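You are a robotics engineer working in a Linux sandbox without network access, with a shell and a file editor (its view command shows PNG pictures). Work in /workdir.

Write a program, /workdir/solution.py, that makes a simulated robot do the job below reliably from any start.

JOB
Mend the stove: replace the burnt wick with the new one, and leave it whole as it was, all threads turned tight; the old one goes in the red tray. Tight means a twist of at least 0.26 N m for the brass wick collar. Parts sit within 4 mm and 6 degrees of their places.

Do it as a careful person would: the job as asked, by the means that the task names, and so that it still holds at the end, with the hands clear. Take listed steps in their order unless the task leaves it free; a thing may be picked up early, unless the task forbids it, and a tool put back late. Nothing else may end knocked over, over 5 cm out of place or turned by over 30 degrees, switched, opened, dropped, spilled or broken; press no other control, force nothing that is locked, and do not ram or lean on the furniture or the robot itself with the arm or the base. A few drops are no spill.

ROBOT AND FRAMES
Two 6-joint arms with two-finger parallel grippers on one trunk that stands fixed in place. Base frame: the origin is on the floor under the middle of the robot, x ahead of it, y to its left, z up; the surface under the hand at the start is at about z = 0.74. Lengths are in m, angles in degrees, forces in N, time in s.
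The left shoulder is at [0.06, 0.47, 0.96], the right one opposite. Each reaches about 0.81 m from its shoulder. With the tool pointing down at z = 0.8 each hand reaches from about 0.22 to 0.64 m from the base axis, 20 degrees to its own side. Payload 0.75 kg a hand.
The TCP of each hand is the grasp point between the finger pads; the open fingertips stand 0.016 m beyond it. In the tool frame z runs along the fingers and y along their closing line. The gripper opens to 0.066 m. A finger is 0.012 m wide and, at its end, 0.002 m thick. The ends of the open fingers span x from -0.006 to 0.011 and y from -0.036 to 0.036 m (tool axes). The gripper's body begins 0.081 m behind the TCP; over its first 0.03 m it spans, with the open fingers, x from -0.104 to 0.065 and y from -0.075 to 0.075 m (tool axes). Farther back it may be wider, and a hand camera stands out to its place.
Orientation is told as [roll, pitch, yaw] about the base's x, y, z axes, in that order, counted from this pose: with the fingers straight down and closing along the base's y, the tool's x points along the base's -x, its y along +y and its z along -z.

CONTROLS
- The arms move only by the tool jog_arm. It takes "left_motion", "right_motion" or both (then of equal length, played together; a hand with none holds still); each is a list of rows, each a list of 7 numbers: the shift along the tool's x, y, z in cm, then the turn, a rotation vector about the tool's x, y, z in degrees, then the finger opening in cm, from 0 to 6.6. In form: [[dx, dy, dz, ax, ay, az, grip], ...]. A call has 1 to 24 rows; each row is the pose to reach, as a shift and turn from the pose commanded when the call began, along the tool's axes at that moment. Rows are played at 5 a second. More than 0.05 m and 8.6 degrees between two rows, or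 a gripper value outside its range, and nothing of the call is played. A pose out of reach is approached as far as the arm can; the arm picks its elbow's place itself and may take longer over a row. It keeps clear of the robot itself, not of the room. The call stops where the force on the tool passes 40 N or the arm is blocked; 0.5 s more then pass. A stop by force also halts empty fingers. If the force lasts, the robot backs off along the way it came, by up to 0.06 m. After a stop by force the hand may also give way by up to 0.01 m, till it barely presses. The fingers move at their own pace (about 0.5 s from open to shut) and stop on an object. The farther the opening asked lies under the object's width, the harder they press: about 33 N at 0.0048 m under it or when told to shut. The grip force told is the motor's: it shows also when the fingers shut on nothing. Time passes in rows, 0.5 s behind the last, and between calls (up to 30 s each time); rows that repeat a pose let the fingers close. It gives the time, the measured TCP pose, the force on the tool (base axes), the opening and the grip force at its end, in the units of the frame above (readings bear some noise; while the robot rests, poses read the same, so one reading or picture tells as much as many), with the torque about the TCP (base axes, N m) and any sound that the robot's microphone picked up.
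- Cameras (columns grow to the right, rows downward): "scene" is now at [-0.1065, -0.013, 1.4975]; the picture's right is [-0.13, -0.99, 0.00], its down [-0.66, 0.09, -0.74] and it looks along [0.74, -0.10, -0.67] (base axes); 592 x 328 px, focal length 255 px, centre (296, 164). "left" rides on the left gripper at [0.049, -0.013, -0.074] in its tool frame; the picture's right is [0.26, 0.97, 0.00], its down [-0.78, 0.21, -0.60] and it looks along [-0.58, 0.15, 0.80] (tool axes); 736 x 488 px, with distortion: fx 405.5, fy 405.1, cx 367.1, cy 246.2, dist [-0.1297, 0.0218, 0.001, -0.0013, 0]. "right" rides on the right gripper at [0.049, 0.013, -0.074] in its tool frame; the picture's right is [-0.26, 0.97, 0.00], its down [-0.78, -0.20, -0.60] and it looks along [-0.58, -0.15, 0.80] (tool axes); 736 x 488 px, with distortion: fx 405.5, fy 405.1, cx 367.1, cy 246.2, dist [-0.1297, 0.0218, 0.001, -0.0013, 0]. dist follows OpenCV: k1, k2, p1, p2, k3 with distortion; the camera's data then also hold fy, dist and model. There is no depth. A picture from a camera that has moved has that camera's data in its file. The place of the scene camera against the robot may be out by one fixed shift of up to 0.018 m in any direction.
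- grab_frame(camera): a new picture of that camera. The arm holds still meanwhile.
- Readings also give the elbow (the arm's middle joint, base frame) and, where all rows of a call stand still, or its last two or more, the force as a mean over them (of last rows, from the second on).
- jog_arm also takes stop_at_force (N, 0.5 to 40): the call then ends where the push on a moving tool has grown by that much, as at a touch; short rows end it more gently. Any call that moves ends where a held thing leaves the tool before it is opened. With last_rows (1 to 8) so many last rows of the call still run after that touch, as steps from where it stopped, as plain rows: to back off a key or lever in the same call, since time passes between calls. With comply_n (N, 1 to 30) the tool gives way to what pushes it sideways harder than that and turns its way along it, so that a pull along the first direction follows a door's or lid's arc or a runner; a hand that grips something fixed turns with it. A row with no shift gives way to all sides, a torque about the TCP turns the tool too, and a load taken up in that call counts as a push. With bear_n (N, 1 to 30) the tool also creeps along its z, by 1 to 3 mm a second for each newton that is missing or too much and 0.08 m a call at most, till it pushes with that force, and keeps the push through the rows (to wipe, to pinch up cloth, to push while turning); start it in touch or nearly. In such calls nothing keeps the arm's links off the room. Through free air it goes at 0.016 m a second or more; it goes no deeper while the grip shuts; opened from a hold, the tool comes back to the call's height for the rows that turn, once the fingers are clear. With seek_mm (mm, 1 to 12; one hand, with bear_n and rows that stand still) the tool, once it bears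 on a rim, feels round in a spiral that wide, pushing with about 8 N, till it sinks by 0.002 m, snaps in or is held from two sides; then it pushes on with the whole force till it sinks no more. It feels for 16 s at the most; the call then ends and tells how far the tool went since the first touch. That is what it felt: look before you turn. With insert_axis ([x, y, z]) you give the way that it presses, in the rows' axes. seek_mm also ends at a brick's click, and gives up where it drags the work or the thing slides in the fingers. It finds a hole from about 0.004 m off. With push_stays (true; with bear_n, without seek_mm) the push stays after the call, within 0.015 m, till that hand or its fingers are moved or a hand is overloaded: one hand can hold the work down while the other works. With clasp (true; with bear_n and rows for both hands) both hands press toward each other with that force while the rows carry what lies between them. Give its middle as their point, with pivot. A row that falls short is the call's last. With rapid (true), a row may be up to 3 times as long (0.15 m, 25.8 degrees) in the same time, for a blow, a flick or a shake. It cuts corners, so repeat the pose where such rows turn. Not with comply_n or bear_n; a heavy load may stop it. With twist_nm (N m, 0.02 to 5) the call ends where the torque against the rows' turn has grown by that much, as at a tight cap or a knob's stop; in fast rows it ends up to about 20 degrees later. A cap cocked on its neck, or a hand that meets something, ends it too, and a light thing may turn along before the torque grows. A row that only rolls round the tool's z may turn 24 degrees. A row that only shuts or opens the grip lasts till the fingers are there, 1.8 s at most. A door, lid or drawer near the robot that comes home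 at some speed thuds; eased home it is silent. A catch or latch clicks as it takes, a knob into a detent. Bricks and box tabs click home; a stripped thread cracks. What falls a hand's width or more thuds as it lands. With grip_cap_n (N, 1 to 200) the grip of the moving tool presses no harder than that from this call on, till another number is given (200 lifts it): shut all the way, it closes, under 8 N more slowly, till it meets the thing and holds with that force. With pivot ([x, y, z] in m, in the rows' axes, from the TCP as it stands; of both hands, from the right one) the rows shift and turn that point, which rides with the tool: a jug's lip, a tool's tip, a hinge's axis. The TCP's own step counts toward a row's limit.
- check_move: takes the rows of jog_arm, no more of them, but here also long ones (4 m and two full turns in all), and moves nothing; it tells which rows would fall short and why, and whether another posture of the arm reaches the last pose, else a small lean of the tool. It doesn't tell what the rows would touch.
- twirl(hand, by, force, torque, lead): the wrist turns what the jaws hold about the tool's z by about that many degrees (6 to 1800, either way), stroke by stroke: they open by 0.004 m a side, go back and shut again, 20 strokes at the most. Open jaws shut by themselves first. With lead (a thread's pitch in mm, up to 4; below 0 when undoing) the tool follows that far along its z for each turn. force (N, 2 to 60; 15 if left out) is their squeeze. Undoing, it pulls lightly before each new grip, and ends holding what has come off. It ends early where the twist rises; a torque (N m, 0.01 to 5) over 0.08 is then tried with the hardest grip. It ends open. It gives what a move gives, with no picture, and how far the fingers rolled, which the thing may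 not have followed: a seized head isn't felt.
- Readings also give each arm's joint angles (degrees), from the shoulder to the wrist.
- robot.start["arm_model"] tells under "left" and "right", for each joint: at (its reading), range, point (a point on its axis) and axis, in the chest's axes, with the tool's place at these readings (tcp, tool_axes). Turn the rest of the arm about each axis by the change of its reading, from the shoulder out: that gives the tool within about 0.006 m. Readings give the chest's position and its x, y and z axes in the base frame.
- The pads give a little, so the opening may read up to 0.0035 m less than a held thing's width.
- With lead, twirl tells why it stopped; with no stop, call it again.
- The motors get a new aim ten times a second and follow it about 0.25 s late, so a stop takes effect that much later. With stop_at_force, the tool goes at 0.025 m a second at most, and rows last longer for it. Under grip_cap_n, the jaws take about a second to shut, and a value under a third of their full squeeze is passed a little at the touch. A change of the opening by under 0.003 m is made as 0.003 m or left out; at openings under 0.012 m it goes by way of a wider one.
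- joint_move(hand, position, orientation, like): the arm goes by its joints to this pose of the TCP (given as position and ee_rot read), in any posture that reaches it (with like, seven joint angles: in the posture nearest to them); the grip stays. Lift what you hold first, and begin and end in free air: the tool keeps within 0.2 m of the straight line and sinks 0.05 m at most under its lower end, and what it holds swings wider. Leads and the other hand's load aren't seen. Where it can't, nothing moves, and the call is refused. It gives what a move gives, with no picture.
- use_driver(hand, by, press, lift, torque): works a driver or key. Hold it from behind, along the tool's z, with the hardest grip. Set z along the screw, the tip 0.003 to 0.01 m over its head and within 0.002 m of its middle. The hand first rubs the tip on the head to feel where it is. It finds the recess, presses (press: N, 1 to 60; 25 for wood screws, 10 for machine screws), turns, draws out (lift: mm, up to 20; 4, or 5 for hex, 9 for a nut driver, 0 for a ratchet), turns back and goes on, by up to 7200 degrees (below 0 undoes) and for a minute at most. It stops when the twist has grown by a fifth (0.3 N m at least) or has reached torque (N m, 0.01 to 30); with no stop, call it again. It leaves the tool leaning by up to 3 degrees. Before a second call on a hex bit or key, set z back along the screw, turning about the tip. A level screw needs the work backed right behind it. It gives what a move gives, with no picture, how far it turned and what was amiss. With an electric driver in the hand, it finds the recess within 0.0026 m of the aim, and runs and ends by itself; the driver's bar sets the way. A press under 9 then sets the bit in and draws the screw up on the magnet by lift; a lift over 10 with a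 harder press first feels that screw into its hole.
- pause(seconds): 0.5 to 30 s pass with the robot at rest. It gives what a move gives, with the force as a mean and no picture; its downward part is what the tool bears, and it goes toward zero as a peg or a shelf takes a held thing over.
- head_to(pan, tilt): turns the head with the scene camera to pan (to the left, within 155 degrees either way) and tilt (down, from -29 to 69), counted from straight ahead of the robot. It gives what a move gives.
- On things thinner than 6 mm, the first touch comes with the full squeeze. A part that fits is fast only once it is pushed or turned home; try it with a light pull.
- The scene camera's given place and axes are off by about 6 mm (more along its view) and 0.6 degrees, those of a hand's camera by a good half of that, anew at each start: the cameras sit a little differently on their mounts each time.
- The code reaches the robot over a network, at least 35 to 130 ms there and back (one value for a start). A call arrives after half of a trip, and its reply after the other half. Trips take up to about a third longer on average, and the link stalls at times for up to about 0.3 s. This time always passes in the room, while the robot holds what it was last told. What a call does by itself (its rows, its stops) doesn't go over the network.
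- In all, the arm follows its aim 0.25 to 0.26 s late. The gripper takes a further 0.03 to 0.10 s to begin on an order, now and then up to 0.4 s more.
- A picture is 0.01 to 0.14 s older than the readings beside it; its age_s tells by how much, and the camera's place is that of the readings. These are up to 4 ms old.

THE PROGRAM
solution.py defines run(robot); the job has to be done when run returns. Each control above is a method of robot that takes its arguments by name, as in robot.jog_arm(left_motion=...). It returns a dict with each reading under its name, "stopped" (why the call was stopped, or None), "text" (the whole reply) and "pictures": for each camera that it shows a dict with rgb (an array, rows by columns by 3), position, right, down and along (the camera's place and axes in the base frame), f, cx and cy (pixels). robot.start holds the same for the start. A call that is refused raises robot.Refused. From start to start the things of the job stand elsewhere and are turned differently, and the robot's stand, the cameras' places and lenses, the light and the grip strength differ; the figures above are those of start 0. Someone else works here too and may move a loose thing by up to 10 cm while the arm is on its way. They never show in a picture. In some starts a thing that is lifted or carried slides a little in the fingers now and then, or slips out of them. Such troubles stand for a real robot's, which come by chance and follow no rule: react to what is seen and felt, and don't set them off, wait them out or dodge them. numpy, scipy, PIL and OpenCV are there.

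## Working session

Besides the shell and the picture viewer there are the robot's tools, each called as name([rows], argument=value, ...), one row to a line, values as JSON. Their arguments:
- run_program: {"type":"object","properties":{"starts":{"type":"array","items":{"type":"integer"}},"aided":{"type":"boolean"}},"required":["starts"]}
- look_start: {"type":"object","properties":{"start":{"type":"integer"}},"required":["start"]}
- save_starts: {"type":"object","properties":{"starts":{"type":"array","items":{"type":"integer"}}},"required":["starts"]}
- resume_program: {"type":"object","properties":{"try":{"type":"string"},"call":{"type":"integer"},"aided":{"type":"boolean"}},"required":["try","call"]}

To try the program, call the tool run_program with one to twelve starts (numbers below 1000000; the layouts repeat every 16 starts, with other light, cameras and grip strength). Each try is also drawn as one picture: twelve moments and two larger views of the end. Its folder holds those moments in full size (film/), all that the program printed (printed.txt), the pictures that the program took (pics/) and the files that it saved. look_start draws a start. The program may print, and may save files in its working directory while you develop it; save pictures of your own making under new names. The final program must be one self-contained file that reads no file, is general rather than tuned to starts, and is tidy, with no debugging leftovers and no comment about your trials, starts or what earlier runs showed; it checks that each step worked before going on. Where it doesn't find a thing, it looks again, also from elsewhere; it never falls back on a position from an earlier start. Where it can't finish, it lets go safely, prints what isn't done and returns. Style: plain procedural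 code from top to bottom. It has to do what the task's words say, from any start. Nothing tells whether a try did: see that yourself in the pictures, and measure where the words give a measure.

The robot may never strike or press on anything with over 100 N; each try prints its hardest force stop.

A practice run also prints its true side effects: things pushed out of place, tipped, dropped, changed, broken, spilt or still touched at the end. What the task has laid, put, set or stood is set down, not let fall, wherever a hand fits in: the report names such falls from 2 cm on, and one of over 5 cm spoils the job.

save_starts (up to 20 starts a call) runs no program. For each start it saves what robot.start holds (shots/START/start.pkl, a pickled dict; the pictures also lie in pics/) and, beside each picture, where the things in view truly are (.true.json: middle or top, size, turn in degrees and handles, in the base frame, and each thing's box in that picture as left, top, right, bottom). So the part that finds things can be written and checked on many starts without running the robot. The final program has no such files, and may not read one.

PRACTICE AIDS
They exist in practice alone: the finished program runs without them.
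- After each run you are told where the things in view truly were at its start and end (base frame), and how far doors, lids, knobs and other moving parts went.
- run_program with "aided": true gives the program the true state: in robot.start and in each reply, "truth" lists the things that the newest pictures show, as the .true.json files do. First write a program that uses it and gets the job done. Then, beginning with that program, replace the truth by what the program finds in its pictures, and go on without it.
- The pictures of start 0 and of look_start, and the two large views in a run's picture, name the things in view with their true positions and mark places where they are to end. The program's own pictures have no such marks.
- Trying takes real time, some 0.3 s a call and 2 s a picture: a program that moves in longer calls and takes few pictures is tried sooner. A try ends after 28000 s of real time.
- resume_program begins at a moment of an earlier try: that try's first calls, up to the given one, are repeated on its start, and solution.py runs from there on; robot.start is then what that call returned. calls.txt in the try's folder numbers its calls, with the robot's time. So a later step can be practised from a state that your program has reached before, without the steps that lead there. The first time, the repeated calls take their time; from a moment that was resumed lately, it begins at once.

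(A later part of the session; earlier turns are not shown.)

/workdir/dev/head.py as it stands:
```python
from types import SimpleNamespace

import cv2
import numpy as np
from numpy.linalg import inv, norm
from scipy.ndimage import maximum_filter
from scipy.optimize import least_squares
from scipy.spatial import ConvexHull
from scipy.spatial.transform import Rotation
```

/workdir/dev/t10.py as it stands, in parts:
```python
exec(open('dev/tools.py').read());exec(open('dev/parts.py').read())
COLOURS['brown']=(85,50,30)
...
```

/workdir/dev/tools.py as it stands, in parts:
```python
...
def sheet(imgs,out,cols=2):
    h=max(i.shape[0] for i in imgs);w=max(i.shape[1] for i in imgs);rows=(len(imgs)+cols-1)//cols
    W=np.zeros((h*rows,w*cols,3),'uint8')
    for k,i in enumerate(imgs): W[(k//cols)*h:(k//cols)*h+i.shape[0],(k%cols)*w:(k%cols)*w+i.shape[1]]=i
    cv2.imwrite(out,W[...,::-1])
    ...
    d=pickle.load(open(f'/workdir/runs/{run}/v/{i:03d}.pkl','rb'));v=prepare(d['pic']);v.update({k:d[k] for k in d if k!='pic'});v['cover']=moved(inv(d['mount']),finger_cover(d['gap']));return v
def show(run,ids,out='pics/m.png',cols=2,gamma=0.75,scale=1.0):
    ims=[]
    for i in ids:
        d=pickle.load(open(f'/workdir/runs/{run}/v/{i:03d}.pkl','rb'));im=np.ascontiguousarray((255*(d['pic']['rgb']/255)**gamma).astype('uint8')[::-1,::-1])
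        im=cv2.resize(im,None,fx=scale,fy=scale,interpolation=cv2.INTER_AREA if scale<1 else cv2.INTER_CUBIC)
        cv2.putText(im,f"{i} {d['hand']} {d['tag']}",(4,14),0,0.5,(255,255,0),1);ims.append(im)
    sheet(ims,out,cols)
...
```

View /workdir/start0/pics/000_scene.png

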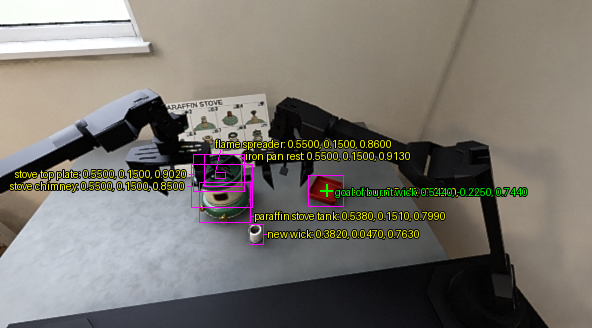

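```bash
cd /workdir; python3 - <<'E'
import json,pickle,glob
import numpy as np
for s in range(16):
    d=pickle.load(open(f'shots/{s}/start.pkl','rb'))
    f=glob.glob(f'shots/{s}/**/*scene*.true.json',recursive=True)
    t=json.load(open(f[0]))
    if s==0: print(json.dumps(t)[:2500]); print(d.keys())
    things=t if isinstance(t,list) else t.get('things',t)
    o=[]
    for x in things:
        if any(k in x['name'] for k in('tank','new','tray','leaf','stove')): o.append(f"{x['name']} {np.round(x.get('centre',x.get('top',[0]*3)),3)[:2]} {x.get('yaw')}")
    print(s,d['head pan, tilt'],np.round(d['chest position'],3),round(d['pictures']['scene']['f']),o)
E
```

```text
{"time_s": 0.0, "things": [{"name": "new wick", "centre": [0.382, 0.047, 0.763], "size": [0.047, 0.047, 0.046], "yaw": -6.0, "tilt": 0, "foot_top_z": [0.74, 0.786], "box": [249, 224, 263, 244]}, {"name": "flame spreader", "centre": [0.55, 0.15, 0.86], "size": [0.045, 0.045, 0.04], "yaw": -90.0, "tilt": 0, "foot_top_z": [0.84, 0.88], "box": [215, 172, 225, 178]}, {"name": "burner cone", "centre": [0.55, 0.15, 0.844], "size": [0.08, 0.08, 0.083], "yaw": -90.0, "tilt": 0, "foot_top_z": [0.803, 0.886]}, {"name": "stove chimney", "centre": [0.55, 0.15, 0.85], "size": [0.204, 0.138, 0.108], "yaw": -90.0, "tilt": 0, "foot_top_z": [0.796, 0.904], "handles": [[0.55, 0.239, 0.857], [0.55, 0.061, 0.857]], "box": [191, 164, 252, 207]}, {"name": "stove top plate", "centre": [0.55, 0.15, 0.902], "size": [0.164, 0.164, 0.02], "yaw": -90.0, "tilt": 0, "foot_top_z": [0.892, 0.912], "box": [193, 154, 244, 191]}, {"name": "iron pan rest", "centre": [0.55, 0.15, 0.913], "size": [0.149, 0.149, 0.028], "yaw": -90.0, "tilt": 0, "foot_top_z": [0.899, 0.927], "box": [204, 154, 241, 186]}, {"name": "stove scrap", "top": [0.544, -0.225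, 0.744], "size": [0.104, 0.104], "yaw": -123.0}, {"name": "red tray", "centre": [0.544, -0.225, 0.755], "size": [0.11, 0.11, 0.03], "yaw": -123.0, "tilt": 0, "foot_top_z": [0.74, 0.77], "box": [308, 175, 343, 206]}, {"name": "paraffin stove tank", "centre": [0.538, 0.151, 0.799], "size": [0.174, 0.195, 0.118], "yaw": -90.0, "tilt": 0, "foot_top_z": [0.74, 0.858], "box": [199, 182, 250, 222]}]}
dict_keys(['stopped', 'text', 'time_s', 'left_position', 'left_ee_rot', 'left_force', 'left_ft_torque', 'left_finger_gap', 'left_finger_force', 'left_joint angles', 'left_elbow', 'right_position', 'right_ee_rot', 'right_force', 'right_ft_torque', 'right_finger_gap', 'right_finger_force', 'right_joint angles', 'right_elbow', 'chest position', 'chest axes', 'head pan, tilt', 'pictures', 'arm_model'])
0 [-7.4, 42.0] [-0.    0.    0.96] 255 ['new wick [0.382 0.047] -6.0', 'stove chimney [0.55 0.15] -90.0', 'stove top plate [0.55 0.15] -90.0', 'stove scrap [ 0.544 -0.225] -123.0', 'red tray [ 0.544 -0.225] -123.0', 'paraffin stove tank [0.538 0.151] -90.0']
1 [8.4, 41.0] [-0.   -0.    0.96] 217 ['new wick [0.537 0.062] 105.0', 'stove chimney [0.55 0.25] -90.0', 'stove top plate [0.55 0.25] -90.0', 'stove scrap [ 0.359 -0.046] -51.0', 'red tray [ 0.359 -0.046] -51.0', 'paraffin stove tank [0.539 0.251] -90.0']
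2 [36.8, 53.4] [ 0.   -0.    0.96] 220 ['new wick [0.328 0.069] 120.0', 'stove chimney [0.55 0.25] -90.0', 'stove top plate [0.55 0.25] -90.0', 'stove scrap [0.533 0.032] 96.0', 'red tray [0.533 0.032] 96.0', 'paraffin stove tank [0.538 0.251] -90.0']
3 [25.4, 45.5] [ 0.   -0.    0.96] 249 ['new wick [0.313 0.023] 125.0', 'stove chimney [0.55 0.2 ] -90.0', 'stove top plate [0.55 0.2 ] -90.0', 'stove scrap [ 0.536 -0.007] -55.0', 'paraffin stove tank [0.538 0.201] -90.0', 'red tray [ 0.536 -0.007] -55.0']
4 [4.9, 53.4] [0.   0.   0.96] 241 ['new wick [0.459 0.044] -76.0', 'stove chimney [0.55 0.3 ] -90.0', 'stove top plate [0.55 0.3 ] -90.0', 'stove scrap [ 0.604 -0.051] -88.0', 'paraffin stove tank [0.539 0.301] -90.0', 'red tray [ 0.604 -0.051] -88.0']
5 [3.6, 41.7] [ 0.   -0.    0.96] 247 ['new wick [0.387 0.225] 14.0', 'stove chimney [0.55 0.3 ] -90.0', 'stove top plate [0.55 0.3 ] -90.0', 'stove scrap [0.547 0.028] 112.0', 'red tray [0.547 0.028] 112.0', 'paraffin stove tank [0.538 0.301] -90.0']
6 [15.0, 52.3] [-0.    0.    0.96] 215 ['new wick [0.599 0.053] 166.0', 'stove chimney [0.55 0.2 ] -90.0', 'stove top plate [0.55 0.2 ] -90.0', 'stove scrap [ 0.536 -0.078] -57.0', 'paraffin stove tank [0.538 0.201] -90.0', 'red tray [ 0.536 -0.078] -57.0']
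7 [13.4, 44.8] [-0.    0.    0.96] 210 ['new wick [0.387 0.021] 65.0', 'stove chimney [0.55 0.25] -90.0', 'stove top plate [0.55 0.25] -90.0', 'stove scrap [ 0.575 -0.007] 57.0', 'paraffin stove tank [0.538 0.251] -90.0', 'red tray [ 0.575 -0.007] 57.0']
8 [32.6, 42.6] [-0.   -0.    0.96] 236 ['new wick [0.348 0.071] -36.0', 'stove chimney [0.55 0.3 ] -90.0', 'stove top plate [0.55 0.3 ] -90.0', 'stove scrap [0.552 0.035] -113.0', 'red tray [0.552 0.035] -113.0', 'paraffin stove tank [0.539 0.301] -90.0']
9 [2.0, 40.7] [-0.    0.    0.96] 240 ['new wick [0.398 0.026] 147.0', 'stove chimney [0.55 0.2 ] -90.0', 'stove top plate [0.55 0.2 ] -90.0', 'stove scrap [0.581 0.015] 88.0', 'paraffin stove tank [0.539 0.201] -90.0', 'red tray [0.581 0.015] 88.0']
10 [-5.6, 53.0] [0.   0.   0.96] 249 ['new wick [ 0.398 -0.048] 166.0', 'stove chimney [0.55 0.25] -90.0', 'stove top plate [0.55 0.25] -90.0', 'stove scrap [ 0.527 -0.009] -120.0', 'paraffin stove tank [0.539 0.251] -90.0', 'red tray [ 0.527 -0.009] -120.0']
11 [-3.2, 43.9] [-0.    0.    0.96] 198 ['new wick [ 0.413 -0.036] -50.0', 'stove chimney [0.55 0.2 ] -90.0', 'stove top plate [0.55 0.2 ] -90.0', 'stove scrap [ 0.583 -0.153] -79.0', 'red tray [ 0.583 -0.153] -79.0', 'paraffin stove tank [0.539 0.201] -90.0']
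12 [9.3, 55.8] [-0.   -0.    0.96] 243 ['new wick [ 0.529 -0.108] -30.0', 'stove chimney [0.55 0.15] -90.0', 'stove top plate [0.55 0.15] -90.0', 'stove scrap [ 0.373 -0.14 ] 45.0', 'red tray [ 0.373 -0.14 ] 45.0', 'paraffin stove tank [0.538 0.151] -90.0']
13 [1.3, 45.4] [-0.    0.    0.96] 259 ['new wick [0.582 0.096] 59.0', 'stove chimney [0.55 0.25] -90.0', 'stove top plate [0.55 0.25] -90.0', 'stove scrap [0.377 0.055] -91.0', 'red tray [0.377 0.055] -91.0', 'paraffin stove tank [0.538 0.251] -90.0']
14 [28.4, 55.5] [0.   0.   0.96] 247 ['new wick [0.506 0.081] -32.0', 'stove chimney [0.55 0.3 ] -90.0', 'stove top plate [0.55 0.3 ] -90.0', 'stove scrap [0.351 0.054] -48.0', 'paraffin stove tank [0.538 0.301] -90.0']
15 [19.8, 41.5] [ 0.   -0.    0.96] 219 ['new wick [0.612 0.061] -50.0', 'stove chimney [0.6  0.25] -90.0', 'stove top plate [0.6  0.25] -90.0', 'stove scrap [0.388 0.103] 79.0', 'red tray [0.388 0.103] 79.0', 'paraffin stove tank [0.589 0.251] -90.0']
```

```bash
cd /workdir; python3 - <<'E'
exec(open('dev/tools.py').read())
ims=[]
for s in [2,4,5,6,8,12,13,14,15]:
    d=pickle.load(open(f'shots/{s}/start.pkl','rb'));im=np.ascontiguousarray(d['pictures']['scene']['rgb'])
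    cv2.putText(im,str(s),(4,16),0,0.6,(255,255,0),2);ims.append(im)
sheet(ims,'pics/m.png',3)
E
grep -v "look\|truth" runs/015_start0/dbg.txt | cut -c1-150 | sed -n 1,45p; for r in runs/005_* runs/006_*; do stat -c '%n %y' $r/pics/$(ls $r/pics | head -1) $r/printed.txt; ls -l --time-style=full-iso $r | awk '{print $7,$9}' | tr '\n' ' '; echo; done
```

```text
270.3 [0.5493, 0.1453, 0.8538] [[-175.  175.]
 [-104.   70.]
 [   2.  178.]
 [-175.  175.]
 [-105.  126.]
 [-175.  175.]]
back 153 272.5 J6 -159.43 lag -0.5 T [0.05 0.02 0.02] F [-2.8  1.5 -0.7] p [548.4 145.9 855.3] gap 0.06
free 154 273.4 J6 -155.63 lag 0.71 T [-0.01 -0.06 -0.02] F [1.2 0.  0. ] p [548.2 145.9 852.9] gap 0.06
free 155 274.2 J6 -150.48 lag 0.56 T [ 0.02  0.04 -0.04] F [ 6.7 -4.2  0.6] p [549.  145.6 851.8] gap 0.06
free 156 275.0 J6 -154.73 lag -0.2 T [0.06 0.02 0.03] F [ 5.6 -4.2 -0.6] p [548.8 145.9 851.8] gap 0.06
free 157 275.8 J6 -159.69 lag -0.24 T [ 0.   -0.06  0.05] F [ 3.  -2.7 -0.4] p [548.7 145.8 851.2] gap 0.06
shut 158 277.5 J6 -159.97 lag 0.04 T [-0.22  0.18 -0.06] F [ 1.4  0.2 -0.4] p [547.8 148.4 851.3] gap 0.0463
 160 278.6 J6 -158.51 lag 0.59 T [-0.33  0.01 -0.13] F [-7.6  5.9 -0.7] p [547.6 148.3 851.4] gap 0.0463
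 161 279.4 J6 -156.67 lag 0.74 T [-0.27  0.09 -0.1 ] F [-6.4  5.5 -0.7] p [547.6 148.4 851.6] gap 0.0463
 162 280.2 J6 -154.61 lag 0.68 T [-0.3   0.06 -0.08] F [-7.6  5.3  0.1] p [547.5 148.2 851.3] gap 0.0463
 163 281.0 J6 -152.61 lag 0.68 T [-0.3   0.09 -0.13] F [-6.4  4.8  0.5] p [547.4 148.2 851.3] gap 0.0463
 164 281.9 J6 -150.31 lag 0.38 T [-0.3   0.26 -0.13] F [ 2.1  0.3 -0.2] p [547.7 148.  851.5] gap 0.0463
 165 282.7 J6 -148.51 lag 0.58 T [-0.33  0.21 -0.09] F [ 4.3 -2.9  0.4] p [547.7 148.  851.5] gap 0.0463
 166 283.5 J6 -146.51 lag 0.58 T [-0.33  0.09 -0.11] F [-0.3 -0.4 -0.3] p [547.7 147.9 851.3] gap 0.0463
 167 284.3 J6 -144.41 lag 0.48 T [-0.3   0.14 -0.09] F [ 1.2 -0.3  0.5] p [547.8 147.9 851.3] gap 0.0463
 169 285.3 J6 -124.81 lag 0.88 T [-0.19  0.05 -0.11] F [-2.3  1.9 -0.3] p [547.8 147.4 851.3] gap 0.0463
 170 286.3 J6 -104.85 lag 0.92 T [-0.39 -0.33 -0.06] F [-7.4  4.8 -1.4] p [547.7 146.9 851.5] gap 0.0463
 171 287.1 J6 -84.69 lag 0.76 T [-0.21  0.13 -0.1 ] F [-3.2  1.7  0.2] p [547.9 146.5 851.7] gap 0.0463
 172 288.0 J6 -64.68 lag 0.75 T [-0.06  0.45 -0.08] F [ 4.2 -3.4  0.2] p [548.5 146.5 851.5] gap 0.0463
tighten
 174 290.2 J6 -133.42 lag -0.51 T [-0.21 -0.22  0.1 ] F [-5.7  4.3 -0.6] p [549.1 149.3 851.5] gap 0.0463
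 175 291.0 J6 -136.02 lag -0.41 T [-0.37  0.1   0.1 ] F [ 5.8 -2.6  1.9] p [549.3 149.3 851.6] gap 0.0463
 176 291.9 J6 -138.53 lag -0.4 T [-0.27 -0.25  0.1 ] F [-8.2  6.5 -1.2] p [549.1 149.4 851.9] gap 0.0463
 177 292.8 J6 -140.93 lag -0.5 T [-0.34 -0.03  0.11] F [ 4.9 -3.2  1.5] p [549.4 149.4 851.4] gap 0.0463
 178 293.6 J6 -143.5 lag -0.42 T [-0.33  0.06  0.12] F [ 5.1 -3.2  1.5] p [549.7 149.9 851.4] gap 0.0463
 180 294.6 J6 -146.01 lag -0.42 T [-0.05  0.21  0.11] F [ 3.  -2.  -0.3] p [550.  149.9 851.4] gap 0.0463
 181 295.4 J6 -148.5 lag -0.43 T [-0.3  -0.22  0.11] F [-5.7  3.8  0.4] p [550.  150.  851.3] gap 0.0463
 182 296.2 J6 -150.81 lag -0.62 T [-0.26 -0.18  0.1 ] F [-8.8  6.4 -1.1] p [550.  149.9 851.5] gap 0.0463
 183 297.1 J6 -153.41 lag -0.52 T [-0.21 -0.21  0.09] F [-3.6  2.2 -0.8] p [550.1 150.  851.6] gap 0.0463
 185 298.1 J6 -155.81 lag -0.62 T [-0.13 -0.17  0.12] F [-4.4  5.  -0.5] p [549.8 150.2 851.2] gap 0.0463
 186 299.1 J6 -158.46 lag -0.47 T [0.15 0.03 0.11] F [-1.3  3.3  0.3] p [549.9 150.  851.3] gap 0.0463
 187 300.0 J6 -161.02 lag -0.41 T [-0.05 -0.21  0.18] F [-5.9  4.   0.2] p [550.  150.2 851.3] gap 0.0463
 188 300.8 J6 -163.41 lag -0.52 T [ 0.23 -0.26  0.2 ] F [-2.1  1.2  0.6] p [549.7 150.2 851.3] gap 0.0463
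 190 301.8 J6 -165.76 lag -0.67 T [-0.23 -0.14  0.2 ] F [-8.   6.  -1.9] p [549.7 150.3 851.4] gap 0.0463
 191 302.6 J6 -168.21 lag -0.72 T [0.01 0.17 0.39] F [ 2.3 -1.8 -0.1] p [549.8 150.  851.1] gap 0.0463
 192 303.4 J6 -170.81 lag -0.62 T [-0.2  -0.2   0.29] F [-6.6  4.  -0.5] p [549.2 150.3 851.5] gap 0.0463
 193 304.2 J6 -172.71 lag -1.22 T [ 0.32 -0.02  0.48] F [ 5.6 -3.6  2. ] p [549.5 150.2 851.2] gap 0.0463
undo
 195 309.6 J6 159.11 lag 0.96 T [-0.2  -0.04 -0.12] F [-5.9  5.   0.2] p [548.3 152.5 852.8] gap 0.0463
back 198 315.0 J6 -159.21 lag -0.72 T [0.03 0.03 0.04] F [ 5.2 -1.8 -0.7] p [551.1 148.6 854.9] gap 0.0602
runs/005_start1/pics/000_left.json 1970-01-01 00:00:00.000000000 +0000
runs/005_start1/printed.txt 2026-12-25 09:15:52.475398489 +0000
  00:00:00.000000000 calls.txt 09:15:58.661666273 film 00:00:00.000000000 film.png 09:15:52.481666047 log.pkl 09:15:51.596257781 pics 09:15:52.475398489 printed.txt 09:14:57.750766960 solution.py 
runs/005_start2/pics/000_left.json 1970-01-01 00:00:00.000000000 +0000
runs/005_start2/printed.txt 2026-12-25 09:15:51.345666006 +0000
  00:00:00.000000000 calls.txt 09:15:57.541666232 film 00:00:00.000000000 film.png 09:15:51.353666006 log.pkl 09:15:50.212011163 pics 09:15:51.345666006 printed.txt 09:14:55.692003353 solution.py 
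runs/005_start5/pics/000_left.json 1970-01-01 00:00:00.000000000 +0000
runs/005_start5/printed.txt 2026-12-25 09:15:49.827761976 +0000
  00:00:00.000000000 calls.txt 09:15:56.453666192 film 00:00:00.000000000 film.png 09:15:49.853665951 log.pkl 09:15:48.738517231 pics 09:15:49.827761976 printed.txt 09:14:53.974236816 solution.py 
runs/005_start7/pics/000_left.json 1970-01-01 00:00:00.000000000 +0000
runs/005_start7/printed.txt 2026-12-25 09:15:50.424340471 +0000
  00:00:00.000000000 calls.txt 09:15:56.869666207 film 00:00:00.000000000 film.png 09:15:50.429665972 log.pkl 09:15:49.270324620 pics 09:15:50.424340471 printed.txt 09:14:55.379035202 solution.py 
runs/006_start1/pics/000_left.json 1970-01-01 00:00:00.000000000 +0000
runs/006_start1/printed.txt 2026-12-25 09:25:46.704333450 +0000
  00:00:00.000000000 calls.txt 09:26:30.843435979 dbg.txt 09:26:39.437689693 film 00:00:00.000000000 film.png 09:25:46.726751798 pics 09:25:46.704333450 printed.txt 09:26:30.846924619 rec.pkl 09:25:46.179611961 solution.py 
runs/006_start5/pics/000_left.json 1970-01-01 00:00:00.000000000 +0000
runs/006_start5/printed.txt 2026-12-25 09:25:45.516223261 +0000
  00:00:00.000000000 calls.txt 09:26:31.993689421 dbg.txt 09:26:40.777689742 film 00:00:00.000000000 film.png 09:25:45.550428599 pics 09:25:45.516223261 printed.txt 09:26:31.995895700 rec.pkl 09:25:44.957518814 solution.py 
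```

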